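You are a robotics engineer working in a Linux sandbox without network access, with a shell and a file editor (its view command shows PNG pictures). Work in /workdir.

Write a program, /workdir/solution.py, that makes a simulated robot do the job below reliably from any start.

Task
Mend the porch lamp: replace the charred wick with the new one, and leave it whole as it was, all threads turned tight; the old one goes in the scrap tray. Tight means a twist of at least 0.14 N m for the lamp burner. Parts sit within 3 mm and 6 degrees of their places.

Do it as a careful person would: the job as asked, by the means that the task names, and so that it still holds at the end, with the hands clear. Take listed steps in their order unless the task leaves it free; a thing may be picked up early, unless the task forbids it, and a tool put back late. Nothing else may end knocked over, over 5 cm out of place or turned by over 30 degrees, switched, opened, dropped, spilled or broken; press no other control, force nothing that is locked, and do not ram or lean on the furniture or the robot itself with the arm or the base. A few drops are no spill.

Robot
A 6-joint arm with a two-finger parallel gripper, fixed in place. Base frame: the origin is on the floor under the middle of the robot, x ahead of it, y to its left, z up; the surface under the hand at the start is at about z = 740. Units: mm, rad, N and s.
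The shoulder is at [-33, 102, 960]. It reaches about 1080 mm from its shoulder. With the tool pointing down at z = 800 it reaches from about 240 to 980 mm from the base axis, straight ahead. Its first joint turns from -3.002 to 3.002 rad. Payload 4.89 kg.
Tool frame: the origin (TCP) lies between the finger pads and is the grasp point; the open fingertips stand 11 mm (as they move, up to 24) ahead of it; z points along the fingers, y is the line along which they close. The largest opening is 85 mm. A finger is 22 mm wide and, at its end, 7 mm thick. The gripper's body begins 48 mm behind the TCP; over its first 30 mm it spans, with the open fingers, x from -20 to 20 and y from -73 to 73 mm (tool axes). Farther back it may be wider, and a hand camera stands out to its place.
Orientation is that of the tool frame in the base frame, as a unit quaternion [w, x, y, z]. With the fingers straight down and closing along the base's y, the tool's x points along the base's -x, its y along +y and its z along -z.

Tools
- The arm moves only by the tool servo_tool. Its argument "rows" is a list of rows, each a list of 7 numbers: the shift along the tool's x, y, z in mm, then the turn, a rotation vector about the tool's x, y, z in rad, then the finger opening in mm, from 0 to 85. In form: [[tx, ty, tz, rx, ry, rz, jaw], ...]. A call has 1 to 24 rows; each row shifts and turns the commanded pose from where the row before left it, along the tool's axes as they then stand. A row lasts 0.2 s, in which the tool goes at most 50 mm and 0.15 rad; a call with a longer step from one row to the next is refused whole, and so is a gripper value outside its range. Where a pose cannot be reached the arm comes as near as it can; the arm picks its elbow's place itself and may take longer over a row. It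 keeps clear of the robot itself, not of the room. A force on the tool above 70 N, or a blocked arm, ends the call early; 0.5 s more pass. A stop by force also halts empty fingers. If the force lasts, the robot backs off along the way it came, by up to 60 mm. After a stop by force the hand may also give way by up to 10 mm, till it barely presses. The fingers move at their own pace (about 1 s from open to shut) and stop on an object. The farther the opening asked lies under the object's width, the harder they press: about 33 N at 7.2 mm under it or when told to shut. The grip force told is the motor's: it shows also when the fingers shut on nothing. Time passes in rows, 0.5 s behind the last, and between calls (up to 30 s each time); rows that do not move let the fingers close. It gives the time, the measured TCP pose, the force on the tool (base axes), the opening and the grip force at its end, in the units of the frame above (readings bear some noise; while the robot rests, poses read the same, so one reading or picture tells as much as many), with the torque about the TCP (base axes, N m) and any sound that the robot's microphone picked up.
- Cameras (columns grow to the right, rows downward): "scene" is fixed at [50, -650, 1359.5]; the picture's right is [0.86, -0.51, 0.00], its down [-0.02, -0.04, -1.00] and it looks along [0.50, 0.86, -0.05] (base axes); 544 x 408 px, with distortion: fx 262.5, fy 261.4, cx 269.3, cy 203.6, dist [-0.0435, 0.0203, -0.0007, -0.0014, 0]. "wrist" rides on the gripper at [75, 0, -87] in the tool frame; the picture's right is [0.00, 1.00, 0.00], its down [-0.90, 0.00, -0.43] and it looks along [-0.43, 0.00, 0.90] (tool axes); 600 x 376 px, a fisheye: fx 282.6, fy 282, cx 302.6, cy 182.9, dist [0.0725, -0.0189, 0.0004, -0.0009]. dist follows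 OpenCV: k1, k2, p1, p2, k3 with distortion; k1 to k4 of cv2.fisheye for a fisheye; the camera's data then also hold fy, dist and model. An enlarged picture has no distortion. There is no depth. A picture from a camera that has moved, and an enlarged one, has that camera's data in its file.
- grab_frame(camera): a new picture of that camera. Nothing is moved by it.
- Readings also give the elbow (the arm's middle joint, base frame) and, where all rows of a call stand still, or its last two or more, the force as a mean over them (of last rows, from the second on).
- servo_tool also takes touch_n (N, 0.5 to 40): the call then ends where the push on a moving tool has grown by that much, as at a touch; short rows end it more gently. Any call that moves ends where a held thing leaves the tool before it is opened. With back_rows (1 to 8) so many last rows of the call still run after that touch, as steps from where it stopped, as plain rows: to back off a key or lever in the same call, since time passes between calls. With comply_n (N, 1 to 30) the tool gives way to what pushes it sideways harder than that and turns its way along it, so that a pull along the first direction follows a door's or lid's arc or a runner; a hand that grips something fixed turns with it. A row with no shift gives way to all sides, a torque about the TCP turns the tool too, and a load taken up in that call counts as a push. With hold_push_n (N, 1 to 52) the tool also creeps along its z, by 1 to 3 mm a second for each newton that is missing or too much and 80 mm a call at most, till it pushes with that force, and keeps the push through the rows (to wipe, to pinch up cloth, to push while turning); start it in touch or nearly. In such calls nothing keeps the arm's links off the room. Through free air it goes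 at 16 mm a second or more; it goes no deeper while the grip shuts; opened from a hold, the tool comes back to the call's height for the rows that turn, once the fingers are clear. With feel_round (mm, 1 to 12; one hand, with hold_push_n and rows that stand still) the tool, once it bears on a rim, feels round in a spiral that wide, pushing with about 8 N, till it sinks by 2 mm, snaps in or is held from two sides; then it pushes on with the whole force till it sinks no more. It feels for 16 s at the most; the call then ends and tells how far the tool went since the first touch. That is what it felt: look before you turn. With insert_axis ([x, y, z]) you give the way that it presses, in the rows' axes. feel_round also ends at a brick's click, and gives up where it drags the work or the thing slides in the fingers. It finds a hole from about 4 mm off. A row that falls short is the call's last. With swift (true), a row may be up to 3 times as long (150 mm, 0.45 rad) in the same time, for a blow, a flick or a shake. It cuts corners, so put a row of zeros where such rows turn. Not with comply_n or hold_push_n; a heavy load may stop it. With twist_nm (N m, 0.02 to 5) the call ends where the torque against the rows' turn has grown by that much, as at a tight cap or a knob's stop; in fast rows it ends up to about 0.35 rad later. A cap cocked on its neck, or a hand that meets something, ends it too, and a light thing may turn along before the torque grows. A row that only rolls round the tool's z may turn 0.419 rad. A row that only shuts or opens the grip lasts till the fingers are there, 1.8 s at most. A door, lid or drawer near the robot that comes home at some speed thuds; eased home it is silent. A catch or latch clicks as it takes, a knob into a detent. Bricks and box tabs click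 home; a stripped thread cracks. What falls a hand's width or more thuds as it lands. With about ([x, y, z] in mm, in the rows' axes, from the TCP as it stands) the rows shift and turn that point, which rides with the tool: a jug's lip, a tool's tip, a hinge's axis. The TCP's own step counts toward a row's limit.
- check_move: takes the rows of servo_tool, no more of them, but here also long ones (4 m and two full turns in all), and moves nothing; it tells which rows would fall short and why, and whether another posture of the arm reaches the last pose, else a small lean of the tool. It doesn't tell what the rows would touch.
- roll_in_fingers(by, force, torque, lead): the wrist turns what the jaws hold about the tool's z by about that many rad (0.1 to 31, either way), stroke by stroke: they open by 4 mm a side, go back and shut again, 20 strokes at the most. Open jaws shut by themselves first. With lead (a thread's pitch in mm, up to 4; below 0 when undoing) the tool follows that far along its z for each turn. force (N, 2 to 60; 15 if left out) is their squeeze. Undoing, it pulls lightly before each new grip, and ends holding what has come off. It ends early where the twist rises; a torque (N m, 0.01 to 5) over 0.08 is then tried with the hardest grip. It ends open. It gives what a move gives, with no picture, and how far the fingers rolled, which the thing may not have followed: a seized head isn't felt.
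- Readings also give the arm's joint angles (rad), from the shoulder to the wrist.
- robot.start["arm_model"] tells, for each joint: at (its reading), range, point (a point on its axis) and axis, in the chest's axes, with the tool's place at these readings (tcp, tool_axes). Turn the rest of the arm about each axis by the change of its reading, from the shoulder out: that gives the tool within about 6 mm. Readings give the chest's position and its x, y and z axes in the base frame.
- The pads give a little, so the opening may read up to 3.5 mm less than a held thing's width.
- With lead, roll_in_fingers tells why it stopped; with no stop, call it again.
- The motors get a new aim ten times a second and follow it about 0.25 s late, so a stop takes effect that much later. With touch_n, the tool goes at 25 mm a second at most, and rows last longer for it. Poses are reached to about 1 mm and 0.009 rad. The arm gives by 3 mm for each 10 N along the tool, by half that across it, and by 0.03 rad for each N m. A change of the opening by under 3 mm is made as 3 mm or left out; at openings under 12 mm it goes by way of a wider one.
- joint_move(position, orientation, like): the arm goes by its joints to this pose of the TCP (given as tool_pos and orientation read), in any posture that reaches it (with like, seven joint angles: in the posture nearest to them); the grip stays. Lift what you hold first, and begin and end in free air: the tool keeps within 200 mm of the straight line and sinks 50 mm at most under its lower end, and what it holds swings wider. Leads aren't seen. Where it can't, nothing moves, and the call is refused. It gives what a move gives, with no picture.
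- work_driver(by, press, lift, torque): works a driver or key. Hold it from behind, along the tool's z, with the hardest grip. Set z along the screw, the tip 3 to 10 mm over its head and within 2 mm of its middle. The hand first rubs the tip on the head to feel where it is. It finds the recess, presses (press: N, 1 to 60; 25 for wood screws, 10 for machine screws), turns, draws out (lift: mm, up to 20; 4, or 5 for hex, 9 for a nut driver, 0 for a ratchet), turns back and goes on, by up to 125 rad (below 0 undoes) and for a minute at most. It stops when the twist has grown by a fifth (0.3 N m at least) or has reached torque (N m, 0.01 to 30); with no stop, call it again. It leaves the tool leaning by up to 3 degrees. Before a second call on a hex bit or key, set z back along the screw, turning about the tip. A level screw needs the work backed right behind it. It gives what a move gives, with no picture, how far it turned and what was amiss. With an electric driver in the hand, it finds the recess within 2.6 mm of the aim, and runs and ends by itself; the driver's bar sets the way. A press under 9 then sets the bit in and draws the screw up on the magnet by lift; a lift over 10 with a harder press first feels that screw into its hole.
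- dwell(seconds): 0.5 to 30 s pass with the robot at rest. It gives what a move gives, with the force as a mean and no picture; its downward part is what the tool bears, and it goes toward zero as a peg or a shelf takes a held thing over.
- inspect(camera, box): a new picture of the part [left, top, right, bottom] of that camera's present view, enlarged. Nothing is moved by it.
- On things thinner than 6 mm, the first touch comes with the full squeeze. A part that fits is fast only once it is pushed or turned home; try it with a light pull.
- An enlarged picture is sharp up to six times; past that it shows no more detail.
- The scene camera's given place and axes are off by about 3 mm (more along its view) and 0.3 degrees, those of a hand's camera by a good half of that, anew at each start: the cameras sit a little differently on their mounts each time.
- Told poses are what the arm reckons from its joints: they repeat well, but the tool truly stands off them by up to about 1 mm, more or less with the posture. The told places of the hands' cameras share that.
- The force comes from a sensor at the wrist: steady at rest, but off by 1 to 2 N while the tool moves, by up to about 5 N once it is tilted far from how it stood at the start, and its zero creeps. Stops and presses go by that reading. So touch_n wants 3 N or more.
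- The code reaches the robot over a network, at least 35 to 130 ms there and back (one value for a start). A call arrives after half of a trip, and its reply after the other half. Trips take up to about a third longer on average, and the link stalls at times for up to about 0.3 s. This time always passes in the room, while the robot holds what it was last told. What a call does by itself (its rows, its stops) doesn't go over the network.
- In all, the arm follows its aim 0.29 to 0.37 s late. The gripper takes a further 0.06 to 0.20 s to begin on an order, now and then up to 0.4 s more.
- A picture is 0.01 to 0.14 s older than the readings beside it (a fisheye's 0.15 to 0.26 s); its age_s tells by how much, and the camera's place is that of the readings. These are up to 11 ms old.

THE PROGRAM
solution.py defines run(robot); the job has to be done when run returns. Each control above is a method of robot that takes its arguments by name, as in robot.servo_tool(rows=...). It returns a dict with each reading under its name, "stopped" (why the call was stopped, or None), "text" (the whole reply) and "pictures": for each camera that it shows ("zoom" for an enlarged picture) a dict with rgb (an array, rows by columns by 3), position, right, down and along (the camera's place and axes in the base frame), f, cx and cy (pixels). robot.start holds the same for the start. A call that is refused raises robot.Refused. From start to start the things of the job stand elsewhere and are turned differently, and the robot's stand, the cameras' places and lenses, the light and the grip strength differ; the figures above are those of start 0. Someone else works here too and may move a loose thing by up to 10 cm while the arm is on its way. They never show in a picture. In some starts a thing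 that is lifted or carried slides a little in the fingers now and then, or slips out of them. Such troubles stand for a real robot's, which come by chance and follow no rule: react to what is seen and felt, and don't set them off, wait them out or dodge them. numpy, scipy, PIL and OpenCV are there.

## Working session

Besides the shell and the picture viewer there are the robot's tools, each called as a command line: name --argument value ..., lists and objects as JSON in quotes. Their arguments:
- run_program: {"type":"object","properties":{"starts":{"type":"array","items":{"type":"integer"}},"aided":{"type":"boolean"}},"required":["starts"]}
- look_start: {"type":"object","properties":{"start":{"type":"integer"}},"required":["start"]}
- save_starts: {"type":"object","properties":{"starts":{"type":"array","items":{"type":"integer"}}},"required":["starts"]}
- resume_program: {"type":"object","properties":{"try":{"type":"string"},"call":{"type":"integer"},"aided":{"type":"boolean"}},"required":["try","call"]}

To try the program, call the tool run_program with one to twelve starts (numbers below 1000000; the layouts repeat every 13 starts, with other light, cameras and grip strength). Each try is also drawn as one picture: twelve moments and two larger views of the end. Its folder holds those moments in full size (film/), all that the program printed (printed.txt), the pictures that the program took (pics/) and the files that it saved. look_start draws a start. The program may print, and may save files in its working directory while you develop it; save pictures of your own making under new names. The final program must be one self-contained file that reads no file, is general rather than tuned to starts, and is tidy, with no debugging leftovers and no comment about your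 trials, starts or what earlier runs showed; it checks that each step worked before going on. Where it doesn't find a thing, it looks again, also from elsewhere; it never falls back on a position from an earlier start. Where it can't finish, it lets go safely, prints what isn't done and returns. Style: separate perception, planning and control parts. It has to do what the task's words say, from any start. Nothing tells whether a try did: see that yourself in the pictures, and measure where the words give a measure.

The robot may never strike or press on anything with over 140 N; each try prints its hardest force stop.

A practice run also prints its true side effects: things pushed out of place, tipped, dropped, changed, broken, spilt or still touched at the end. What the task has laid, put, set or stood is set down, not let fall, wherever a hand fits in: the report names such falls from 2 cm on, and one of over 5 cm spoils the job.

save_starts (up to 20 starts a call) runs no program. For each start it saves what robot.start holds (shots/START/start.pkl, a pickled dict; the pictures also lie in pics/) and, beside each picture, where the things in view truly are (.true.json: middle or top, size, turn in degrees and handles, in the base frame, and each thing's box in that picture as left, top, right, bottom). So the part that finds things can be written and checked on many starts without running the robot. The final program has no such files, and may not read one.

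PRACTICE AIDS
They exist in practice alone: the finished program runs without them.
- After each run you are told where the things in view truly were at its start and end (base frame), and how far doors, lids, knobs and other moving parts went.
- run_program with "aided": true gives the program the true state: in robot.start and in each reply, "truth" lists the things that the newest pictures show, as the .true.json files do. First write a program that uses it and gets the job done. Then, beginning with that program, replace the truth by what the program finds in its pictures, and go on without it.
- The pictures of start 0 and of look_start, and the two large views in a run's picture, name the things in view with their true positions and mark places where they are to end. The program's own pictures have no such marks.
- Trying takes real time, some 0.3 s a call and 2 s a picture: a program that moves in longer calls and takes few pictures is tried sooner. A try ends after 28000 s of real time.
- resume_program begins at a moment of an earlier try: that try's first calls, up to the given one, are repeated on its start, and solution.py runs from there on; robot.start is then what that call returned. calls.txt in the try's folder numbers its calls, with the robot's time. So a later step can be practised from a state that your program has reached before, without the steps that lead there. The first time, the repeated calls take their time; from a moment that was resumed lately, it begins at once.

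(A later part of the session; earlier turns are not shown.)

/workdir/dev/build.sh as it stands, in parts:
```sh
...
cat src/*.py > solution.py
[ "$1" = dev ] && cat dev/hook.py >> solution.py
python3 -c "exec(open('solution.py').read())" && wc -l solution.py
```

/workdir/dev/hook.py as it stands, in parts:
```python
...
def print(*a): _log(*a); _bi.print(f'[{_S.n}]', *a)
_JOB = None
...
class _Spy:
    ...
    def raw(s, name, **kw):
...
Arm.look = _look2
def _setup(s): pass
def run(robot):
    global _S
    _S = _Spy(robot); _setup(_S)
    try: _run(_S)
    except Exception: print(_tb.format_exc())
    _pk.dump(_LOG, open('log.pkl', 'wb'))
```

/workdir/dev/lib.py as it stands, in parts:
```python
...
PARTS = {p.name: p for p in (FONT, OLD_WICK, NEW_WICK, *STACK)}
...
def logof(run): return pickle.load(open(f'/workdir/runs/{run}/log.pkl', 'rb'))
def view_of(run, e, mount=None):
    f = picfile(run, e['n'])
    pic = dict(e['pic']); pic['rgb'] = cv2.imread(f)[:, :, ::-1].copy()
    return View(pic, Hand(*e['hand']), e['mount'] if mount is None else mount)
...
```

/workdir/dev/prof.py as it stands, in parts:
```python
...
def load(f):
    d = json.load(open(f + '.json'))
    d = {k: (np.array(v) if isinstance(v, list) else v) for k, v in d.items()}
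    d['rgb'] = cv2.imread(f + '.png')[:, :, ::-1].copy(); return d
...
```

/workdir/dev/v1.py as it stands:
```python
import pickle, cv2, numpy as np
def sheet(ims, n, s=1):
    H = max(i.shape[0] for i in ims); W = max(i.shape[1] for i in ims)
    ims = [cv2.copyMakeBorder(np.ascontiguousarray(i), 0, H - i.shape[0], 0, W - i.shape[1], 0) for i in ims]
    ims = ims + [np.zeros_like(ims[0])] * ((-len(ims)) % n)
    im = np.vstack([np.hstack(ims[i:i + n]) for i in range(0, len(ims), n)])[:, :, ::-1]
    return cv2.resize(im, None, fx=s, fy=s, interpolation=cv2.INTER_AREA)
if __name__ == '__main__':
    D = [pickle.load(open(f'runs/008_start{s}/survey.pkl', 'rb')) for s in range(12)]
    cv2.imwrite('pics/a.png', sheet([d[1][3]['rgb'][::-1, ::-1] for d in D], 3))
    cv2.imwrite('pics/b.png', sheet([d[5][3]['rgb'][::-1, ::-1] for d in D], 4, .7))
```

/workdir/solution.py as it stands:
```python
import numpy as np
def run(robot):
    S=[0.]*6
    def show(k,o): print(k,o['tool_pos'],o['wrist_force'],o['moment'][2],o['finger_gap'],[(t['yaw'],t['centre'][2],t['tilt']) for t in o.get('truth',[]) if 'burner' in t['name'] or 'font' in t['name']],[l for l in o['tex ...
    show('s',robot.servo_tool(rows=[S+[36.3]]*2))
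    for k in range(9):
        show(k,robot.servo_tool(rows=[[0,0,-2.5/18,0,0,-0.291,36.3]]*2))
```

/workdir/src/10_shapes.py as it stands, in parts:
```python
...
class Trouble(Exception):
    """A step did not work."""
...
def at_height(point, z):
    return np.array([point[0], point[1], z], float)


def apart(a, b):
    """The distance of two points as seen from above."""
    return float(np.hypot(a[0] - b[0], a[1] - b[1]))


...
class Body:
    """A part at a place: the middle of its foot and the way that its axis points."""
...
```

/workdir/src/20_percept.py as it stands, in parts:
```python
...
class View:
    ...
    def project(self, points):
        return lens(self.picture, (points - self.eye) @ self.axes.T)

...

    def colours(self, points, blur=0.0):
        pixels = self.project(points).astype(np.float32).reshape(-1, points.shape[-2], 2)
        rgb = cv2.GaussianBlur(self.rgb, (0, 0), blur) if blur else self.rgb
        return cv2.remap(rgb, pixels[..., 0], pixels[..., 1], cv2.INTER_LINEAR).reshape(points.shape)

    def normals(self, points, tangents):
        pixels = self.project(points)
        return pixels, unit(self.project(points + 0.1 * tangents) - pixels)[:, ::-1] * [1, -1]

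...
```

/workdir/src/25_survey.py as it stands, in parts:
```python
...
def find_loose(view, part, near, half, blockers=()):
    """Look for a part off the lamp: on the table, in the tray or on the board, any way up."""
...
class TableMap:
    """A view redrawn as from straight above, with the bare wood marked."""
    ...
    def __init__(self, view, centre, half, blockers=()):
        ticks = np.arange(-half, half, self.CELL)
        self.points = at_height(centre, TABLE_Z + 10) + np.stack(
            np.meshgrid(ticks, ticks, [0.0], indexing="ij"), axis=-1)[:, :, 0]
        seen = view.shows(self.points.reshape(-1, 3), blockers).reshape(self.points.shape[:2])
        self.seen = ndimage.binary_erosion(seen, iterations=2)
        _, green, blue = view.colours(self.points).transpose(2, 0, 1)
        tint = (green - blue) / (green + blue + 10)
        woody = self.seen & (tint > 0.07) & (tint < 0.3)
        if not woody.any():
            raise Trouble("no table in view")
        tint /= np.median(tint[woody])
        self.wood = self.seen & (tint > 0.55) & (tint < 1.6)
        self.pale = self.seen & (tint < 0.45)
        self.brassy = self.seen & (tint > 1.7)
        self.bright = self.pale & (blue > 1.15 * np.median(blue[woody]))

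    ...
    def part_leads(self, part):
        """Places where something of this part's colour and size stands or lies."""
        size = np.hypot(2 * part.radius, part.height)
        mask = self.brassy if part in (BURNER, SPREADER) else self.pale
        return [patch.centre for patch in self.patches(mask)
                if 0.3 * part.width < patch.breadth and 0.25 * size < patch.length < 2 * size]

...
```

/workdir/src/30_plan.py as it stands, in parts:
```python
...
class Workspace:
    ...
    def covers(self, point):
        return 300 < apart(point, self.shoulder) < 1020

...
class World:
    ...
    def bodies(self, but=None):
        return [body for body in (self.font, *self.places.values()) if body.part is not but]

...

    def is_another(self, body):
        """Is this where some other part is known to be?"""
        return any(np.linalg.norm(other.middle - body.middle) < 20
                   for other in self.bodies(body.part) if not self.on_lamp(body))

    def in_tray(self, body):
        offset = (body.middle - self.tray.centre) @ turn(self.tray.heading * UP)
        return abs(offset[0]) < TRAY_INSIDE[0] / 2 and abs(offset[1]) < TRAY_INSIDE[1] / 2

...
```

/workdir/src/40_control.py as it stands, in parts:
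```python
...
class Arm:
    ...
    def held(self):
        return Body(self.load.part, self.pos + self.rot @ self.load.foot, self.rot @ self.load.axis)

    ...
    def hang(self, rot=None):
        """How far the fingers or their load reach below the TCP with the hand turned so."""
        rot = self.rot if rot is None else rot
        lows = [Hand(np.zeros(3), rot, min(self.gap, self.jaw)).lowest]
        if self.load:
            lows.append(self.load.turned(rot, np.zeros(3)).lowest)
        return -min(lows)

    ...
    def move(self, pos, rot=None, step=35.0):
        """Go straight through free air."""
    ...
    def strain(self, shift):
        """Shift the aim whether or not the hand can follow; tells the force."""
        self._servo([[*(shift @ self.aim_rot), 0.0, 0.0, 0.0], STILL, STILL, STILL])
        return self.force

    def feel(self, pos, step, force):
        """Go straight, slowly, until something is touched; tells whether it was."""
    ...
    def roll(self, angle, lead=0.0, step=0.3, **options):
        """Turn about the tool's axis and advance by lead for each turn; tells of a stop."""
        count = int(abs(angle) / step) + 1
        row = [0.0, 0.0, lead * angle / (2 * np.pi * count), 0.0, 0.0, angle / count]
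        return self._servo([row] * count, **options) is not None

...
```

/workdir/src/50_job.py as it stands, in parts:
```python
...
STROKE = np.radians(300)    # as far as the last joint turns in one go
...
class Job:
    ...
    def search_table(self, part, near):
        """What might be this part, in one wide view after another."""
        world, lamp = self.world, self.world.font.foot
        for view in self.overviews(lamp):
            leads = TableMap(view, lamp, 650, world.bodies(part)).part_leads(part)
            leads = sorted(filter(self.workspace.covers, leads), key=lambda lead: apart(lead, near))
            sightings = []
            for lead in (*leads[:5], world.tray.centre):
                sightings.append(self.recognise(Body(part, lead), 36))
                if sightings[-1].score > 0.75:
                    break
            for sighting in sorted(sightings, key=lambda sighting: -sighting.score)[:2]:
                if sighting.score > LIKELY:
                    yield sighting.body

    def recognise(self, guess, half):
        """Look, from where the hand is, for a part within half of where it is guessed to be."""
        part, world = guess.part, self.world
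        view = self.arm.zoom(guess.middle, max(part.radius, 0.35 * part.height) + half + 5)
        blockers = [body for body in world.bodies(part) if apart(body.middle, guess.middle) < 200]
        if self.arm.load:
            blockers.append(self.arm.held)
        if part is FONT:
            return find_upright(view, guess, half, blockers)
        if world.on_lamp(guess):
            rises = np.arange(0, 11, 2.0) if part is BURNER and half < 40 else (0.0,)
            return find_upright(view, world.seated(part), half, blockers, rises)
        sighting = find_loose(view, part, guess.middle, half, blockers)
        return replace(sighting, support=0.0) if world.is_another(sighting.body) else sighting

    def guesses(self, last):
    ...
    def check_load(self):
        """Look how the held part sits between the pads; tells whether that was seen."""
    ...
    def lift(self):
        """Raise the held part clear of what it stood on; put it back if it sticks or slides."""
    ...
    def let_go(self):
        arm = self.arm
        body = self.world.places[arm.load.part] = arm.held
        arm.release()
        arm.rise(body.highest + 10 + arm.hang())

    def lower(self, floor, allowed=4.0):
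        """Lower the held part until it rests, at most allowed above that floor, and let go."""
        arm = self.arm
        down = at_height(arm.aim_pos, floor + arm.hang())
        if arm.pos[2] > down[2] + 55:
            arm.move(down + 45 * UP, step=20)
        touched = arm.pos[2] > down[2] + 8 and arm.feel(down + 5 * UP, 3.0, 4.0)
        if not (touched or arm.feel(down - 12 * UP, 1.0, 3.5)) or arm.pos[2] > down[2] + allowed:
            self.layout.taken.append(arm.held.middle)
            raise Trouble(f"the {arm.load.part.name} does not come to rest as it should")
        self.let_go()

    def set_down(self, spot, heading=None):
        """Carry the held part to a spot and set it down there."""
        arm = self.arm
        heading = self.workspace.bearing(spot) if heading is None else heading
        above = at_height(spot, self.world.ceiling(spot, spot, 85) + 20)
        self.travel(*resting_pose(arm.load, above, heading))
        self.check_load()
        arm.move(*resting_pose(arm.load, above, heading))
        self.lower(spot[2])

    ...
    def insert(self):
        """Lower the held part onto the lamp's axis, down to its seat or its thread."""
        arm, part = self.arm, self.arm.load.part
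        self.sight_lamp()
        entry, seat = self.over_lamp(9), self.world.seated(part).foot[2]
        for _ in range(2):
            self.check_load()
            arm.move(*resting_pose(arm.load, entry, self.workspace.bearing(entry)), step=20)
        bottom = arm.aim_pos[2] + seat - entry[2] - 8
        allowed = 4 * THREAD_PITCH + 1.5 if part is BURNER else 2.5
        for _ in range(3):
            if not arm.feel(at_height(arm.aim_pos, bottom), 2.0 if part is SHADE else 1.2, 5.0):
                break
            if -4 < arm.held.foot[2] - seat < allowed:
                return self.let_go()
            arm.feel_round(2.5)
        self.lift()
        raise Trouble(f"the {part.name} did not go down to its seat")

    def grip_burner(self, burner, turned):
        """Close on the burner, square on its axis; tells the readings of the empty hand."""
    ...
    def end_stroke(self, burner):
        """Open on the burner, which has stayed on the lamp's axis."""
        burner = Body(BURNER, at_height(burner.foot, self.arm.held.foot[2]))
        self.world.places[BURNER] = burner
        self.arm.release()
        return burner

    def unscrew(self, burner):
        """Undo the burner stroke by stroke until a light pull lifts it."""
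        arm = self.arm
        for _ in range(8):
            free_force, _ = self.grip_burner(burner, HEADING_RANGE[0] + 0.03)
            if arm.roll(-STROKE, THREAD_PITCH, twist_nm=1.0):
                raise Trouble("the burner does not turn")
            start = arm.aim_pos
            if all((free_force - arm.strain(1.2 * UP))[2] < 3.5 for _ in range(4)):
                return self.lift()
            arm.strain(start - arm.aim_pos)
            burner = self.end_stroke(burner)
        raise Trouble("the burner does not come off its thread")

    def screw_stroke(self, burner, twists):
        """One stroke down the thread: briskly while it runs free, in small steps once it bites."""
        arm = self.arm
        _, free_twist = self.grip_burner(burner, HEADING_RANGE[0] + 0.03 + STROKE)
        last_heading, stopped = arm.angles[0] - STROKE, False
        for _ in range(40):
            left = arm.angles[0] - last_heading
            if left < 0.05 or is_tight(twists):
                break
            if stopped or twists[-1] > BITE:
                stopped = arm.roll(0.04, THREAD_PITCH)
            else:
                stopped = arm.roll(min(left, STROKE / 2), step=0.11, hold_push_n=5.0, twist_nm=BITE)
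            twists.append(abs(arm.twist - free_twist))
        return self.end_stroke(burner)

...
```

```bash
cd /workdir; grep -n -B4 -A8 "^Setback" runs/019_start104/log.txt | cut -c1-200; grep -B7 -A8 "^SLIDE" runs/019_start103/log.txt | cut -c1-200
```

```text
113-# set_down [727.8  208.77 740.  ]
114-    82 t140 n15 d[  -5.8 -454.    -2.3] r0.68 j16  -> [728.2, 207.9, 923.8] F[0.1, 0.6, 0.1] Mz0.01 g26.9/30.2 
115-    83 t141 n6 d[-1.1 -0.4 83.1] r0.00 j16  -> [728.2, 208.3, 842.9] F[-0.3, -0.5, 0.6] Mz0.01 g16.1/0.1 stopped in row 5: the held thing left the tool; the commande
116-    84 t143 n2 d[0. 0. 0.] r0.00 j44  -> [728.1, 208.3, 842.5] F[-0.11, -0.25, 0.38] Mz0.02 g44.9/0.0 
117:Setback: the flame spreader slipped out of the fingers.
118-# take_off flame spreader
119-    85 t145 n2 d[-0.7  0.2 26.9] r0.00 j85  -> [728.5, 209.0, 815.8] F[-0.1, -0.1, 0.1] Mz0.02 g84.7/0.0 
120-    86 t146 n3 d[0. 0. 0.] r0.00 j85  -> [728.5, 208.9, 815.9] F[0.02, -0.11, 0.23] Mz0.02 g84.7/0.0 
121-    87 inspect [238, 132, 365, 259]
122-  * find_upright flame spreader mid [727.9  209.61 759.66] foot_z 739.7 ax [-0.002, -0.001, 1.0] sup 0.91 view 1.00 (0.1s)  TRUE [728.0, 210.0, 760.0] yaw -1.0 tilt 0
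123-# take_off burner
124-    88 t148 n5 d[ -0.   -0.  -68.2] r0.00 j85  -> [728.3, 208.7, 884.0] F[0.2, -0.1, -0.2] Mz0.0 g84.7/0.0 
125-    89 t152 n15 d[ 28.6 453.  -15. ] r-0.68 j85  -> [435.5, 567.8, 899.1] F[-0.2, -0.1, 0.0] Mz0.01 g84.7/0.1 
   381 t649 n6 d[  0.    0.1 -93.5] r0.00 j16  -> [603.4, 164.9, 924.9] F[-0.6, -0.6, 0.0] Mz0.0 g26.5/25.2 
   382 t652 n13 d[-236.8  317.    -6.9] r-0.55 j16  -> [640.4, 563.9, 928.0] F[-0.1, -0.8, -0.5] Mz0.02 g26.5/25.1 
   383 t654 n3 d[0. 0. 0.] r0.00 j16  -> [640.5, 564.0, 927.8] F[-0.09, -0.79, -0.32] Mz0.02 g26.5/25.0 
   384 inspect [339, 119, 451, 231]
  * find_upright burner mid [594.95 607.16 841.03] foot_z 818.5 ax [0.002, -0.002, 1.0] sup 0.95 view 0.88 (0.4s)  TRUE [595.0, 608.0, 841.0] yaw -89.0 tilt 0
   385 t655 n3 d[0. 0. 0.] r0.00 j16  -> [640.5, 564.0, 927.8] F[-0.07, -0.79, -0.29] Mz0.02 g26.5/24.7 
   386 inspect [236, 143, 374, 281]
SLIDE? flame spreader tool [-1.01  0.23 55.6 ] moved [0.06 0.14 3.72] swing 0.008 sup 0.91
  * find_in_hand flame spreader mid [640.81 563.94 892.19] foot_z 872.2 ax [-0.004, 0.009, 1.0] sup 0.91 view 0.79 (0.4s) tool [-1.01  0.23 55.6 ] moved [0.06 0.14 3.72] swing 0.008 TRUE [640.0, 563.0
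   387 t657 n5 d[-2.3 62.7  0.4] r-0.00 j16  -> [595.1, 607.5, 926.0] F[0.0, -0.5, -0.3] Mz0.0 g26.5/24.7 
   388 t658 n2 d[ 0.7 -0.1 -1.7] r-0.00 j16  -> [595.1, 606.6, 928.4] F[0.3, -0.7, -0.2] Mz0.0 g26.5/25.1 
   389 t660 n3 d[0. 0. 0.] r0.00 j16  -> [595.0, 606.6, 928.3] F[0.16, -0.61, -0.18] Mz0.01 g26.5/25.1 
   390 inspect [238, 141, 373, 276]
  * find_in_hand flame spreader mid [595.1  606.79 892.73] foot_z 872.7 ax [0.004, 0.002, 1.0] sup 0.92 view 0.79 (0.0s) tool [-0.91  0.2  55.56] moved [0.16 0.05 0.06] swing 0.003 TRUE [595.0, 606.0,
   391 t661 n2 d[0.1 0.2 0.3] r-0.00 j16  -> [594.9, 606.6, 928.3] F[0.2, -0.2, -0.3] Mz0.0 g26.5/24.9 
   392 t666 n24 d[-0.3  0.1 28.1] r0.00 j16 {'touch_n': 5.0} -> [594.8, 606.8, 898.8] F[-0.5, 0.1, 0.4] Mz0.02 g26.5/24.9 
--
# pick glass chimney [595.21 607.72 897.63]
   404 t692 n2 d[ 0.1 -0.1 12.9] r0.00 j55  -> [333.6, 519.1, 897.9] F[0.0, -0.2, 0.6] Mz0.04 g54.7/0.0 
   405 t695 n10 d[-0.1  0.  38. ] r0.00 j55 {'touch_n': 6.0} -> [333.8, 519.3, 860.4] F[-0.1, -0.5, 0.5] Mz0.02 g54.7/0.0 
   406 t697 n2 d[0. 0. 0.] r0.00 j27  -> [333.8, 519.4, 860.5] F[-0.11, -0.34, 0.74] Mz0.03 g34.0/21.1 
   407 t700 n11 d[  0.   -0.  -40.1] r0.00 j27 {'touch_n': 9.0} -> [333.5, 519.4, 900.0] F[0.1, -0.1, -1.2] Mz-0.01 g33.1/18.8 
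   408 t702 n3 d[0. 0. 0.] r0.00 j27  -> [333.5, 519.4, 899.9] F[0.12, -0.1, -0.94] Mz-0.01 g33.1/18.7 
   409 inspect [191, 78, 419, 306]
SLIDE? glass chimney tool [  0.46  -0.37 138.17] moved [ 0.01 -0.56 18.02] swing 0.005 sup 0.84
  * find_in_hand glass chimney mid [333.65 519.29 829.22] foot_z 761.7 ax [0.0, 0.007, 1.0] sup 0.84 view 0.95 (1.7s) tool [  0.46  -0.37 138.17] moved [ 0.01 -0.56 18.02] swing 0.005 TRUE [334.0, 520
   410 t705 n5 d[  0.1   0.3 -18. ] r0.00 j27 {'touch_n': 9.0} -> [333.6, 519.3, 917.8] F[-0.1, -0.4, -0.6] Mz0.0 g33.1/18.9 
   411 t706 n3 d[0. 0. 0.] r0.00 j27  -> [333.6, 519.3, 917.7] F[-0.22, -0.38, -0.72] Mz0.01 g33.1/18.8 
   412 inspect [200, 75, 409, 284]
  * find_in_hand glass chimney mid [333.73 519.29 847.04] foot_z 779.5 ax [0.001, 0.006, 1.0] sup 0.84 view 0.95 (0.8s) tool [  0.33  -0.27 138.16] moved [-0.13  0.1   0.08] swing 0.001 TRUE [334.0, 5
# insert
   413 t709 n7 d[   0.     0.  -107.6] r0.00 j27  -> [333.1, 519.3, 1025.1] F[-0.2, -0.3, -1.3] Mz-0.01 g33.1/18.8 
   414 t712 n11 d[-204.4 -244.1   -3.9] r0.24 j27  -> [650.2, 552.5, 1029.9] F[-0.3, -0.4, -0.6] Mz0.01 g33.1/18.2 
```

```bash
cd /workdir; python3 - <<'E'
s=open('src/50_job.py').read()
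old=s[s.index('    def unscrew(self, burner):'):s.index('    def screw_stroke')]
new='''    def pulls_free(self, free_force):
        """Pull lightly; tells whether the burner came along. If not, a slight pull stays on."""
        for _ in range(4):
            if (free_force - self.arm.strain(1.2 * UP))[2] > 3.5:
                self.arm.strain(-1.2 * UP)
                return False
        return True

    def unscrew(self, burner):
        """Undo the burner stroke by stroke until a light pull lifts it."""
        for _ in range(9):
            seated = burner.foot[2] < self.world.seated(BURNER).foot[2] + 1.5
            free_force, _ = self.grip_burner(burner, HEADING_RANGE[0] + 0.03)
            if self.pulls_free(free_force):
                return self.lift()
            self.arm.roll(-STROKE, THREAD_PITCH + 1, twist_nm=1.0 if seated else 0.2)
            if self.pulls_free(free_force):
                return self.lift()
            burner = self.end_stroke(burner)
        raise Trouble("the burner does not come off its thread")

'''
s=s.replace(old,new)
old=s[s.index('    def lower(self, floor, allowed=4.0):'):s.index('    def set_down')]
new='''    def rests_below(self, z):
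        """Is the held part down below this height? If it seems not, it may only have slid."""
        return self.arm.held.lowest < z or self.check_load() and self.arm.held.lowest < z

    def lower(self, floor, allowed=4.0):
        """Lower the held part until it rests, at most allowed above that floor, and let go."""
        arm = self.arm
        down = at_height(arm.aim_pos, floor + arm.hang())
        if arm.pos[2] > down[2] + 55:
            arm.move(down + 45 * UP, step=20)
        touched = arm.pos[2] > down[2] + 8 and arm.feel(down + 5 * UP, 3.0, 4.0)
        touched = touched or arm.feel(down - 12 * UP, 1.0, 3.5)
        if not (touched and self.rests_below(floor + allowed)):
            self.layout.taken.append(arm.held.middle)
            raise Trouble(f"the {arm.load.part.name} does not come to rest as it should")
        self.let_go()

'''
s=s.replace(old,new)
s=s.replace('''            if -4 < arm.held.foot[2] - seat < allowed:
                return self.let_go()''','''            if self.rests_below(seat + allowed):
                return self.let_go()''')
open('src/50_job.py','w').write(s)
h=open('dev/hook.py').read()
h=h.replace('def _setup(s): pass\n','''def _setup(s):
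    if not _INJECT: return
    todo = dict(_INJECT)
    def inject(s, kw):
        if not _JOB or not _JOB.arm.load: return
        arm = _JOB.arm; name = arm.load.part.name
        if name not in todo or 'touch_n' not in kw or np.array(kw['rows'])[:, 2].sum() < 20: return
        if apart(arm.pos, _JOB.world.font.foot) < 100: return
        tilt, ang = todo.pop(name); n = int(abs(tilt) / .14) + 1
        r = np.array([np.cos(ang), np.sin(ang), 0]) * tilt / n
        print('INJECT', name, tilt, ang)
        s.raw('servo_tool', rows=[[0, 0, 0, *r, arm.jaw]] * n)
        s.raw('servo_tool', rows=[[0] * 6 + [85]] * 3)
        s.raw('servo_tool', rows=[[0, 0, -20 / n, *-r, 85] for _ in range(n)] + [[0, 0, -30, 0, 0, 0, 85]] * 2)
        o = s.raw('servo_tool', rows=[[0] * 6 + [arm.jaw]] * 3)
        o['stopped'] = 'injected'
        return o
    s.inject = inject
''')
open('dev/hook.py','w').write(h)
E
cat dev/build.sh
```

```text
#!/bin/bash
cd /workdir
cat src/*.py > solution.py
[ "$1" = dev ] && cat dev/hook.py >> solution.py
python3 -c "exec(open('solution.py').read())" && wc -l solution.py
```

```bash
cd /workdir; sh dev/build.sh dev; echo "_INJECT.update({'enamel shade': (.4, 1.), 'glass chimney': (.5, 2.5), 'flame spreader': (.7, .5), 'burner': (.9, 1.57), 'charred wick': (.8, 0.3)})" >> solution.py
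```

```text
1626 solution.py
```

run_program --starts '[3]' --aided true

```text
start 3: the program ran to its end; ended at 370 s after 236 calls; force stops 0; side effects: none; picture: runs/021_start3/film.png
truly, at the start (base frame, mm): lamp font middle [664.0, 507.0, 798.0], turned 11.0 degrees; new wick middle [386.0, 732.0, 761.0], turned 93.0 degrees; glass chimney middle [664.0, 507.0, 920.0], turned 11.0 degrees; enamel shade middle [664.0, 507.0, 916.0], turned 11.0 degrees; lamp burner middle [664.0, 507.0, 841.0], turned 11.0 degrees; charred wick middle [664.0, 507.0, 839.0], turned 11.0 degrees; scrap tray inside top [734.0, 311.0, 744.0], turned -24.0 degrees; scrap tray middle [734.0, 311.0, 752.0], turned -24.0 degrees
truly, at the end (base frame, mm): lamp font middle [664.0, 507.0, 798.0], turned 11.0 degrees; new wick middle [386.0, 732.0, 761.0], turned 93.0 degrees; flame spreader middle [264.0, 742.0, 751.0], turned 90.0 degrees; glass chimney middle [784.0, 86.0, 807.0], turned -33.0 degrees; enamel shade middle [497.0, 386.0, 764.0], turned 6.0 degrees; lamp burner middle [664.0, 507.0, 841.0], turned 11.0 degrees; charred wick middle [664.0, 507.0, 839.0], turned 11.0 degrees; scrap tray inside top [734.0, 311.0, 744.0], turned -24.0 degrees
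truly, parts that move: cake box left side turns from 90 (shut) to 0 (open) degrees: 0 at the start, 0 to 0 on the way, 0 at the end; cake box left lid wing turns from 90 (shut) to 0 (open) degrees: 0 at the start, 0 to 0 on the way, 0 at the end; cake box left front ear turns from 90 (shut) to 0 (open) degrees: -0 at the start, -0 to -0 on the way, -0 at the end
[43] INJECT enamel shade 0.4 1.0
[48] Setback: the enamel shade slipped out of the fingers.
[72] INJECT glass chimney 0.5 2.5
[77] Setback: the glass chimney slipped out of the fingers.
[99] INJECT flame spreader 0.7 0.5
[104] Setback: the flame spreader slipped out of the fingers.
[129] Setback: the flame spreader was not found.
[155] Setback: the flame spreader was not found.
[182] Setback: the flame spreader was not found.
[210] Setback: the flame spreader was not found.
[235] Setback: the flame spreader was not found.
[236] Not done: take off the flame spreader; take off the burner; put the charred wick in the scrap tray; fit the new wick; fit the burner; fit the flame spreader; fit the glass chimney; fit the enamel shade.
```

```bash
cd /workdir; awk '/INJECT flame/{f=1} f' runs/021_start3/log.txt | cut -c1-190 | head -64
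```

```text
INJECT flame spreader 0.7 0.5
   100 t151 n5 d[0. 0. 0.] r0.00 j16  -> [130.6, 706.6, 842.0] F[-1.0, -1.0, 1.9] Mz0.13 g26.4/33.0 
   101 t153 n3 d[0 0 0] r0.00 j85  -> [130.7, 706.5, 842.3] F[-0.83, -1.28, 1.6] Mz0.14 g85.2/0.1 
   102 t155 n7 d[  0.   0. -80.] r0.00 j85  -> [123.5, 711.7, 919.5] F[-1.2, -0.6, 0.5] Mz-0.02 g85.2/0.0 
   103 t158 n3 d[0. 0. 0.] r0.00 j16  -> [123.9, 711.6, 919.9] F[-0.91, -0.26, 0.79] Mz-0.03 g16.8/0.0 
   104 t159 n2 d[0. 0. 0.] r0.00 j44  -> [123.9, 711.6, 919.9] F[-0.91, -0.25, 0.8] Mz-0.02 g44.9/0.0 
Setback: the flame spreader slipped out of the fingers.
# take_off flame spreader
   105 t160 n4 d[ -0.9   0.3 103.9] r-0.01 j85  -> [124.4, 712.3, 816.3] F[-0.5, -1.0, 0.7] Mz-0.01 g84.7/0.0 
   106 t162 n3 d[0. 0. 0.] r0.00 j85  -> [124.5, 712.4, 816.5] F[-0.61, -0.73, 0.52] Mz-0.01 g84.7/0.1 
   107 inspect [240, 127, 371, 258]
  * find_upright flame spreader mid [129.15 708.34 760.  ] foot_z 740.0 ax [-0.0, -0.0, 1.0] sup 0.11 view 1.00 (0.1s)  
  * find_fallen flame spreader mid [143.34 722.72 750.41] foot_z 743.3 ax [0.717, 0.601, 0.353] sup 0.12 view 0.96 (0.7s)  
   108 t164 n3 d[0. 0. 0.] r0.00 j85  -> [124.5, 712.4, 816.5] F[-0.63, -0.73, 0.52] Mz0.0 g84.7/0.0 
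   109 inspect [140, 28, 470, 358]
  * find_upright flame spreader mid [234.53 721.51 760.  ] foot_z 740.0 ax [0.0, 0.0, 1.0] sup 0.25 view 0.67 (0.3s)  TRUE [264.0, 742.0, 751.0] yaw 90.0 tilt 69
  * find_fallen flame spreader mid [122.72 743.41 750.46] foot_z 743.4 ax [0.677, 0.646, 0.352] sup 0.17 view 1.00 (1.6s)  TRUE [264.0, 742.0, 751.0] yaw 90.0 tilt 69
# search_table flame spreader [124.24 711.76 760.  ]
   110 t171 n20 d[ 152.2 -446.2 -393.9] r0.77 j85  -> [438.9, 317.4, 1194.6] F[-1.4, -0.8, 1.6] Mz-0.03 g84.7/0.0 
   111 t172 n3 d[0. 0. 0.] r0.00 j85  -> [438.9, 317.3, 1194.8] F[-1.36, -0.55, 1.6] Mz-0.03 g84.7/0.1 
   112 grab_frame 
   113 t174 n3 d[0. 0. 0.] r0.00 j85  -> [438.9, 317.3, 1194.8] F[-1.32, -0.55, 1.55] Mz-0.03 g84.7/0.1 
   114 inspect [165, 91, 255, 181]
  * find_upright flame spreader mid [759.41 316.11 760.  ] foot_z 740.0 ax [-0.0, -0.0, 1.0] sup 0.13 view 1.00 (0.1s)  TRUE [264.0, 742.0, 751.0] yaw 90.0 tilt 69
  * find_fallen flame spreader mid [779.28 341.36 750.5 ] foot_z 743.5 ax [0.527, 0.774, 0.35] sup 0.20 view 1.00 (1.8s)  TRUE [264.0, 742.0, 751.0] yaw 90.0 tilt 69
   115 t178 n7 d[  5.9 195.3  -2. ] r-0.38 j85  -> [285.8, 440.6, 1194.9] F[-0.8, -0.9, 0.5] Mz-0.04 g84.7/0.1 
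   116 t179 n3 d[0. 0. 0.] r0.00 j85  -> [286.0, 440.4, 1194.9] F[-0.93, -0.86, 0.57] Mz-0.05 g84.7/0.1 
   117 grab_frame 
   118 t181 n3 d[0. 0. 0.] r0.00 j85  -> [286.0, 440.5, 1194.8] F[-0.94, -0.86, 0.56] Mz-0.04 g84.7/0.0 
   119 inspect [41, 46, 131, 136]
  * find_upright flame spreader mid [743.34 323.85 769.  ] foot_z 749.0 ax [0.0, 0.0, 1.0] sup 0.15 view 1.00 (0.2s)  TRUE [264.0, 742.0, 751.0] yaw 90.0 tilt 69
  * find_fallen flame spreader mid [777.44 344.9  750.32] foot_z 743.2 ax [0.385, 0.851, 0.357] sup 0.32 view 1.00 (1.7s)  TRUE [264.0, 742.0, 751.0] yaw 90.0 tilt 69
   120 t185 n8 d[ -56.7 -209.9    7.7] r0.39 j85  -> [489.7, 359.2, 1195.2] F[-1.0, 0.3, 1.3] Mz-0.02 g84.7/0.1 
   121 t186 n3 d[0. 0. 0.] r0.00 j85  -> [489.4, 359.4, 1195.2] F[-1.08, 0.26, 1.34] Mz-0.03 g84.7/0.1 
   122 grab_frame 
   123 t188 n3 d[0. 0. 0.] r0.00 j85  -> [489.4, 359.4, 1195.2] F[-1.12, 0.25, 1.34] Mz-0.03 g84.7/0.1 
   124 inspect [162, 132, 252, 222]
  * find_upright flame spreader mid [758.58 320.83 769.  ] foot_z 749.0 ax [-0.0, -0.0, 1.0] sup 0.17 view 1.00 (0.1s)  TRUE [264.0, 742.0, 751.0] yaw 90.0 tilt 69
  * find_fallen flame spreader mid [775.19 344.55 750.39] foot_z 743.4 ax [0.369, 0.861, 0.351] sup 0.41 view 1.00 (1.8s)  TRUE [264.0, 742.0, 751.0] yaw 90.0 tilt 69
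   125 t192 n8 d[  68.7 -206.1   -6.8] r0.39 j85  -> [532.3, 145.1, 1194.7] F[-1.5, -0.3, 1.4] Mz-0.02 g84.7/0.0 
   126 t194 n3 d[0. 0. 0.] r0.00 j85  -> [532.4, 145.2, 1194.6] F[-1.82, -0.35, 1.31] Mz-0.02 g84.7/0.0 
   127 grab_frame 
   128 t196 n3 d[0. 0. 0.] r0.00 j85  -> [532.4, 145.2, 1194.7] F[-1.8, -0.36, 1.26] Mz-0.02 g84.7/0.1 
   129 inspect [303, 99, 393, 189]
  * find_upright flame spreader mid [760.17 306.25 769.  ] foot_z 749.0 ax [0.0, -0.0, 1.0] sup 0.15 view 1.00 (0.1s)  TRUE [264.0, 742.0, 751.0] yaw 90.0 tilt 69
  * find_fallen flame spreader mid [774.9  275.04 750.45] foot_z 743.4 ax [-0.407, -0.844, 0.35] sup 0.24 view 1.00 (1.6s)  TRUE [264.0, 742.0, 751.0] yaw 90.0 tilt 69
Setback: the flame spreader was not found.
# take_off flame spreader
   130 t203 n24 d[-97.1 639.7 378.6] r-1.17 j85  -> [124.3, 712.0, 814.7] F[-0.3, -0.3, 0.1] Mz-0.01 g84.7/0.1 
   131 t204 n2 d[ 0.2  0.  -1.3] r-0.00 j85  -> [124.5, 711.8, 816.3] F[-0.6, 0.0, 0.4] Mz-0.01 g84.7/0.0 
   132 t205 n3 d[0. 0. 0.] r0.00 j85  -> [124.5, 711.8, 816.2] F[-0.71, -0.03, 0.3] Mz-0.02 g84.7/0.1 
   133 inspect [239, 128, 371, 259]
  * find_upright flame spreader mid [141.32 696.11 760.01] foot_z 740.0 ax [0.0, -0.0, 1.0] sup 0.10 view 1.00 (0.1s)  TRUE [264.0, 742.0, 751.0] yaw 90.0 tilt 69
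  * find_fallen flame spreader mid [138.75 727.42 750.33] foot_z 743.3 ax [0.72, 0.598, 0.352] sup 0.11 view 1.00 (0.6s)  TRUE [264.0, 742.0, 751.0] yaw 90.0 tilt 69
   134 t207 n3 d[0. 0. 0.] r0.00 j85  -> [124.5, 711.8, 816.2] F[-0.74, 0.01, 0.27] Mz-0.02 g84.7/0.1 
   135 inspect [140, 29, 470, 359]
  * find_upright flame spreader mid [234.49 722.43 760.  ] foot_z 740.0 ax [-0.0, -0.0, 1.0] sup 0.25 view 0.56 (0.3s)  TRUE [264.0, 742.0, 751.0] yaw 90.0 tilt 69
  * find_fallen flame spreader mid [124.52 741.47 750.41] foot_z 743.4 ax [0.686, 0.637, 0.352] sup 0.17 view 1.00 (1.6s)  TRUE [264.0, 742.0, 751.0] yaw 90.0 tilt 69
# search_table flame spreader [124.24 711.76 760.  ]
   136 t214 n20 d[ 152.  -445.9 -394.2] r0.77 j85  -> [439.6, 318.3, 1196.0] F[-1.6, -0.1, 1.8] Mz-0.06 g84.7/0.1 
   137 t215 n3 d[0. 0. 0.] r0.00 j85  -> [439.6, 318.4, 1195.9] F[-1.65, 0.0, 1.41] Mz-0.08 g84.7/0.0 
   138 grab_frame 
   139 t217 n3 d[0. 0. 0.] r0.00 j85  -> [439.6, 318.4, 1195.9] F[-1.65, 0.03, 1.45] Mz-0.06 g84.7/0.2 
   140 inspect [165, 92, 255, 182]
```

```bash
cd /workdir; cat > dev/t14.py <<'E'
exec(open('/workdir/dev/lib.py').read())
np.set_printoptions(precision=0, suppress=True, linewidth=200)
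run=sys.argv[1]; ims=[]
for n in map(int,sys.argv[2:]):
    e=[e for e in logof(run) if e['n']==n and e['fn']=='look'][0]; v=view_of(run,e)
    B=[Body(PARTS[a],b,c) for a,b,c in e['bodies']]
    tm=TableMap(v,B[0].foot,650,[b for b in B if b.part is not SPREADER])
    im=np.clip(v.colours(tm.points),0,255).astype(np.uint8).copy(); im[~tm.seen]//=3
    m=im//2; m[tm.pale]=(0,200,255); m[tm.brassy]=(255,0,0)
    ims+= [im[30:440,30:440][::-1,::-1].copy(),m[30:440,30:440][::-1,::-1].copy()]
    for p in (SPREADER,BURNER,CHIMNEY,NEW_WICK): print(n,p.name,np.array(tm.part_leads(p)).round().tolist())
cv2.imwrite('pics/a.png',sheet(ims,2,1.5))
E
python3 dev/t14.py 021_start3 112 117
```

```text
112 flame spreader []
112 burner []
112 glass chimney [[48.0, 1019.0, 740.0], [138.0, 1134.0, 740.0], [273.0, 1140.0, 740.0], [456.0, 376.0, 740.0], [553.0, 1125.0, 740.0], [636.0, 488.0, 740.0], [741.0, 313.0, 740.0], [1291.0, 244.0, 740.0]]
112 new wick [[25.0, 649.0, 740.0], [138.0, 1134.0, 740.0], [273.0, 1140.0, 740.0], [328.0, 1053.0, 740.0], [553.0, 1125.0, 740.0], [1291.0, 244.0, 740.0]]
117 flame spreader []
117 burner [[831.0, 1038.0, 740.0]]
117 glass chimney [[99.0, 1015.0, 740.0], [457.0, 387.0, 740.0], [634.0, 499.0, 740.0], [745.0, 311.0, 740.0], [784.0, 36.0, 740.0], [1280.0, 441.0, 740.0], [1296.0, 268.0, 740.0]]
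117 new wick [[26.0, 649.0, 740.0], [159.0, 487.0, 740.0], [325.0, 1056.0, 740.0], [784.0, 36.0, 740.0], [1296.0, 268.0, 740.0]]
```

View /workdir/pics/a.png

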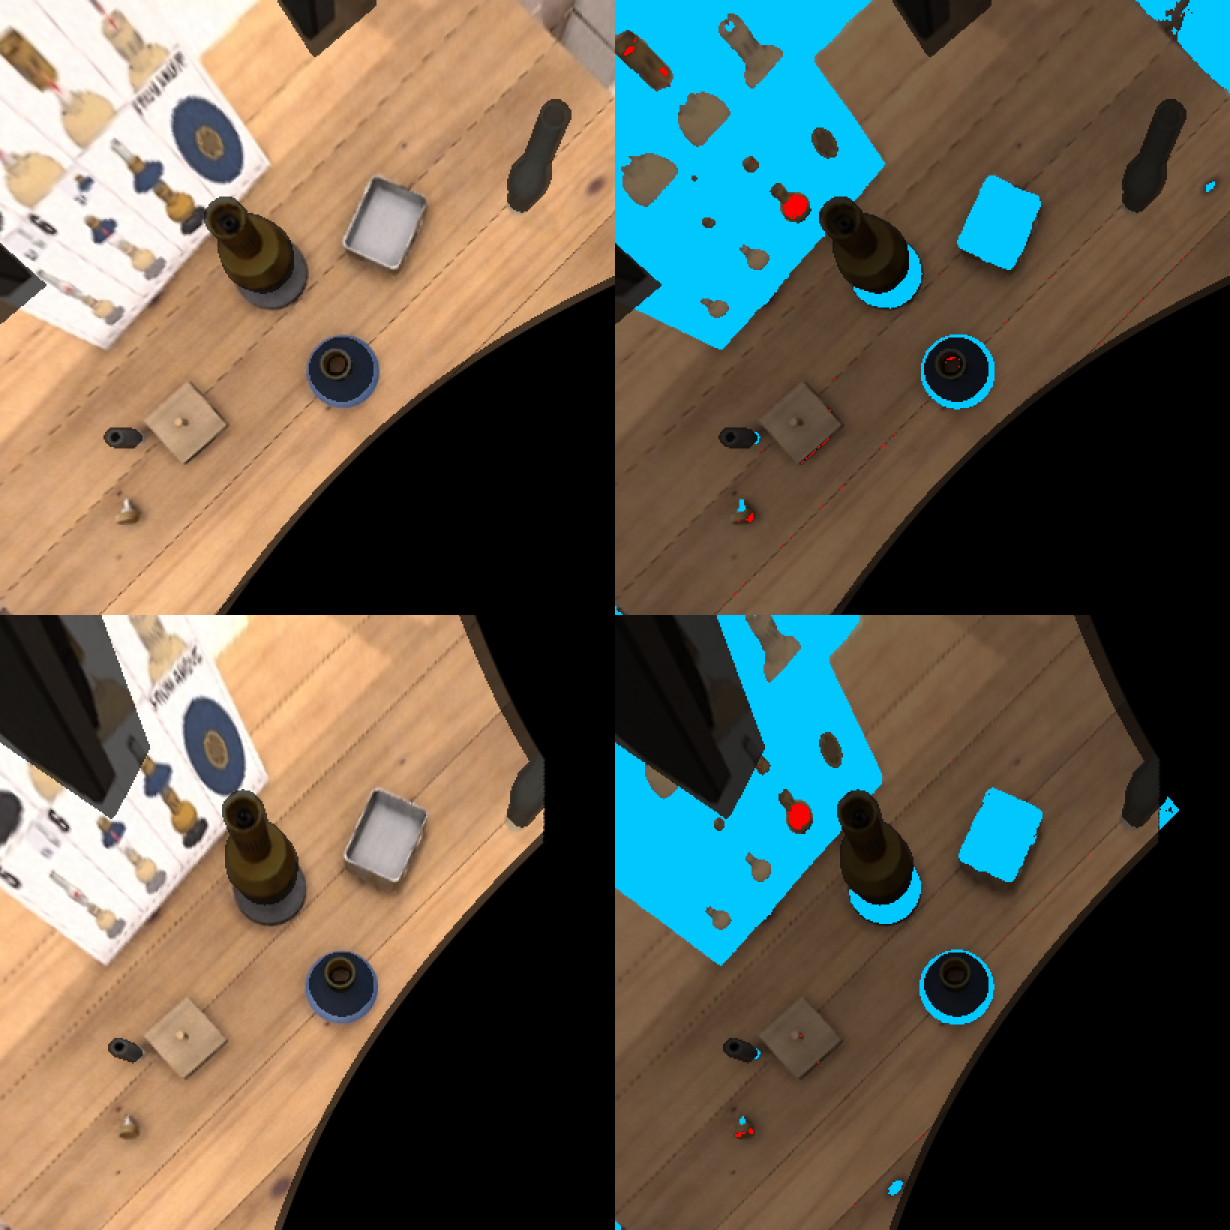

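```bash
cd /workdir; python3 - <<'E'
s=open('src/25_survey.py').read()
s=s.replace('''        _, green, blue = view.colours(self.points).transpose(2, 0, 1)
''','''        rgb = view.colours(self.points)
        _, green, blue = rgb.transpose(2, 0, 1)
''')
s=s.replace('''        self.brassy = self.seen & (tint > 1.7)
''','''        around = cv2.medianBlur(rgb.astype(np.uint8), 51) + 10.0
        contrast = abs(np.log((rgb + 10) / around)).max(axis=2)
        self.odd = self.seen & ndimage.binary_closing((contrast > 0.17) | ~self.wood)
''')
s=s.replace('''        mask = self.brassy if part in (BURNER, SPREADER) else self.pale
''','''        mask = self.pale if part in (NEW_WICK, CHIMNEY, SHADE) else self.odd
''')
open('src/25_survey.py','w').write(s)
s=open('src/20_percept.py').read()
old=s[s.index('    def colours(self'):s.index('    def normals')]
new='''    def colours(self, points):
        """The colours of a grid of points."""
        pixels = self.project(points).astype(np.float32)
        return cv2.remap(self.rgb, pixels[..., 0], pixels[..., 1], cv2.INTER_LINEAR)

'''
s=s.replace(old,new)
open('src/20_percept.py','w').write(s)
E
sed -i 's/m\[tm.pale\]=(0,200,255); m\[tm.brassy\]=(255,0,0)/m[tm.odd]=(255,0,0); m[tm.pale]=(0,200,255)/' dev/t14.py
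python3 dev/t14.py 021_start3 112 122
```

```text
112 flame spreader [[31.0, 644.0, 740.0], [260.0, 732.0, 740.0], [292.0, 756.0, 740.0], [329.0, 1051.0, 740.0], [387.0, 698.0, 740.0], [373.0, 1051.0, 740.0], [409.0, 652.0, 740.0], [506.0, 393.0, 740.0], [526.0, 337.0, 740.0], [538.0, 1118.0, 740.0], [803.0, -39.0, 740.0]]
112 burner [[31.0, 644.0, 740.0], [234.0, 1127.0, 740.0], [260.0, 732.0, 740.0], [329.0, 1051.0, 740.0], [387.0, 698.0, 740.0], [409.0, 652.0, 740.0], [479.0, 379.0, 740.0], [506.0, 393.0, 740.0], [538.0, 1118.0, 740.0], [803.0, -39.0, 740.0], [1292.0, 254.0, 740.0]]
112 glass chimney [[48.0, 1019.0, 740.0], [138.0, 1134.0, 740.0], [273.0, 1140.0, 740.0], [456.0, 376.0, 740.0], [553.0, 1125.0, 740.0], [636.0, 488.0, 740.0], [741.0, 313.0, 740.0], [1291.0, 244.0, 740.0]]
112 new wick [[25.0, 649.0, 740.0], [138.0, 1134.0, 740.0], [273.0, 1140.0, 740.0], [328.0, 1053.0, 740.0], [553.0, 1125.0, 740.0], [1291.0, 244.0, 740.0]]
122 flame spreader [[35.0, 639.0, 740.0], [83.0, 600.0, 740.0], [163.0, 484.0, 740.0], [258.0, 1125.0, 740.0], [259.0, 738.0, 740.0], [294.0, 759.0, 740.0], [331.0, 1054.0, 740.0], [373.0, 1055.0, 740.0], [387.0, 698.0, 740.0], [409.0, 649.0, 740.0], [484.0, 446.0, 740.0], [501.0, 389.0, 740.0], [508.0, 445.0, 740.0], [533.0, 341.0, 740.0], [621.0, -130.0, 740.0], [804.0, -37.0, 740.0]]
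122 burner [[35.0, 639.0, 740.0], [163.0, 484.0, 740.0], [258.0, 1125.0, 740.0], [259.0, 738.0, 740.0], [331.0, 1054.0, 740.0], [373.0, 1055.0, 740.0], [387.0, 698.0, 740.0], [448.0, 379.0, 740.0], [484.0, 446.0, 740.0], [501.0, 389.0, 740.0], [621.0, -130.0, 740.0], [804.0, -37.0, 740.0]]
122 glass chimney [[70.0, 1035.0, 740.0], [457.0, 348.0, 740.0], [450.0, 416.0, 740.0], [632.0, 487.0, 740.0], [740.0, 311.0, 740.0]]
122 new wick [[25.0, 652.0, 740.0], [161.0, 486.0, 740.0], [276.0, 1139.0, 740.0], [328.0, 1058.0, 740.0], [457.0, 348.0, 740.0], [450.0, 416.0, 740.0]]
```

View /workdir/pics/a.png

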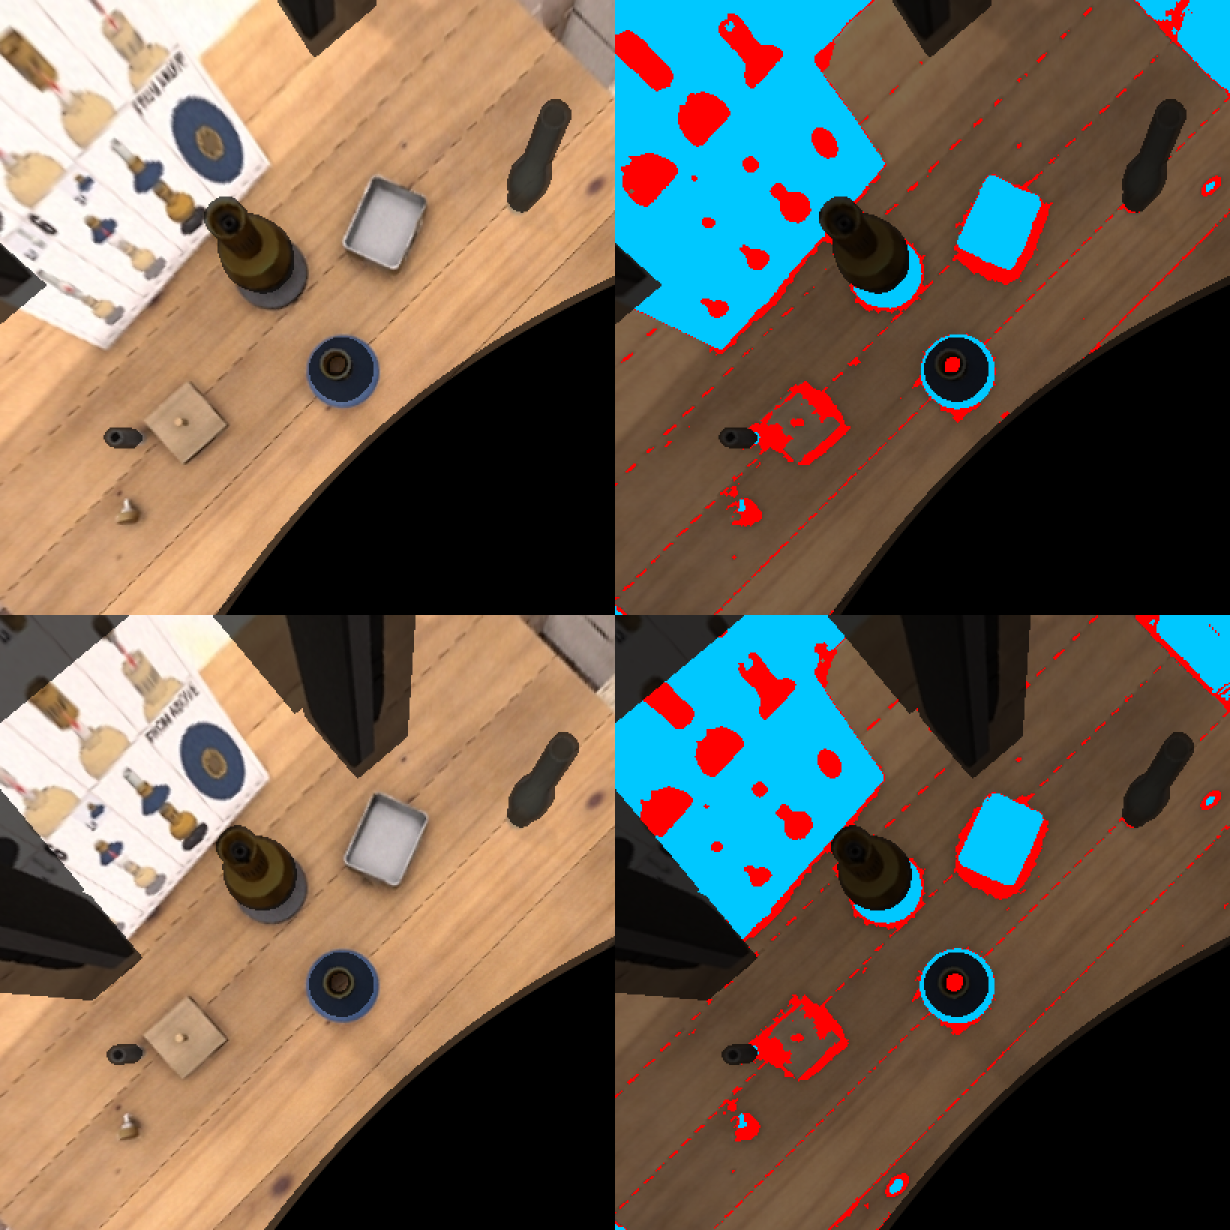

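```bash
cd /workdir; python3 - <<'E'
s=open('src/50_job.py').read()
s=s.replace('''            leads = sorted(filter(self.workspace.covers, leads), key=lambda lead: apart(lead, near))
            sightings = []
            for lead in (*leads[:5], world.tray.centre):''','''            leads = [lead for lead in sorted(leads, key=lambda lead: apart(lead, near))
                     if self.workspace.covers(lead) and not world.is_taken(lead, part)]
            sightings = []
            for lead in (*leads[:6], world.tray.centre):''')
s=s.replace('''        sighting = find_loose(view, part, guess.middle, half, blockers)
        return replace(sighting, support=0.0) if world.is_another(sighting.body) else sighting
''','''        found = find_loose(view, part, guess.middle, half, blockers)
        return replace(found, support=0.0) if world.is_taken(found.body.middle, part) else found
''')
open('src/50_job.py','w').write(s)
s=open('src/30_plan.py').read()
old=s[s.index('    def is_another'):s.index('    def in_tray')]
new='''    def is_taken(self, point, but):
        """Is some other part known to be here?"""
        return any(apart(body.middle, point) < body.part.radius for body in self.bodies(but))

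'''
s=s.replace(old,new)
open('src/30_plan.py','w').write(s)
E
sh dev/build.sh dev; echo "_INJECT.update({'enamel shade': (.4, 1.), 'glass chimney': (.7, 2.5), 'flame spreader': (.7, .5), 'burner': (.9, 1.57), 'charred wick': (.8, 0.3)})" >> solution.py
```

```text
1629 solution.py
```

run_program --starts '[3]' --aided true

```text
start 3: the program ran to its end; ended at 743 s after 453 calls; force stops 0; side effects: none; picture: runs/022_start3/film.png
truly, at the start (base frame, mm): lamp font middle [664.0, 507.0, 798.0], turned 11.0 degrees; new wick middle [386.0, 732.0, 761.0], turned 93.0 degrees; glass chimney middle [664.0, 507.0, 920.0], turned 11.0 degrees; enamel shade middle [664.0, 507.0, 916.0], turned 11.0 degrees; lamp burner middle [664.0, 507.0, 841.0], turned 11.0 degrees; charred wick middle [664.0, 507.0, 839.0], turned 11.0 degrees; scrap tray inside top [734.0, 311.0, 744.0], turned -24.0 degrees; scrap tray middle [734.0, 311.0, 752.0], turned -24.0 degrees
truly, at the end (base frame, mm): lamp font middle [664.0, 507.0, 798.0], turned 11.0 degrees; flame spreader middle [664.0, 508.0, 858.0], turned -128.0 degrees; glass chimney middle [663.0, 508.0, 920.0], turned -9.0 degrees; enamel shade middle [663.0, 508.0, 916.0], turned 5.0 degrees; lamp burner middle [664.0, 507.0, 841.0], turned -68.0 degrees; charred wick middle [736.0, 296.0, 765.0], turned 13.0 degrees; scrap tray inside top [734.0, 311.0, 744.0], turned -24.0 degrees
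truly, parts that move: cake box left side turns from 90 (shut) to 0 (open) degrees: 0 at the start, 0 to 0 on the way, 0 at the end; cake box left lid wing turns from 90 (shut) to 0 (open) degrees: 0 at the start, 0 to 0 on the way, 0 at the end; cake box left front ear turns from 90 (shut) to 0 (open) degrees: -0 at the start, -0 to -0 on the way, -0 at the end
[41] INJECT enamel shade 0.4 1.0
[46] Setback: the enamel shade slipped out of the fingers.
[70] INJECT glass chimney 0.7 2.5
[75] Setback: the glass chimney slipped out of the fingers.
[98] INJECT flame spreader 0.7 0.5
[103] Setback: the flame spreader slipped out of the fingers.
[173] INJECT burner 0.9 1.57
[178] Setback: the burner slipped out of the fingers.
[204] INJECT charred wick 0.8 0.3
[209] Setback: the charred wick slipped out of the fingers.
[453] The lamp is mended.
```

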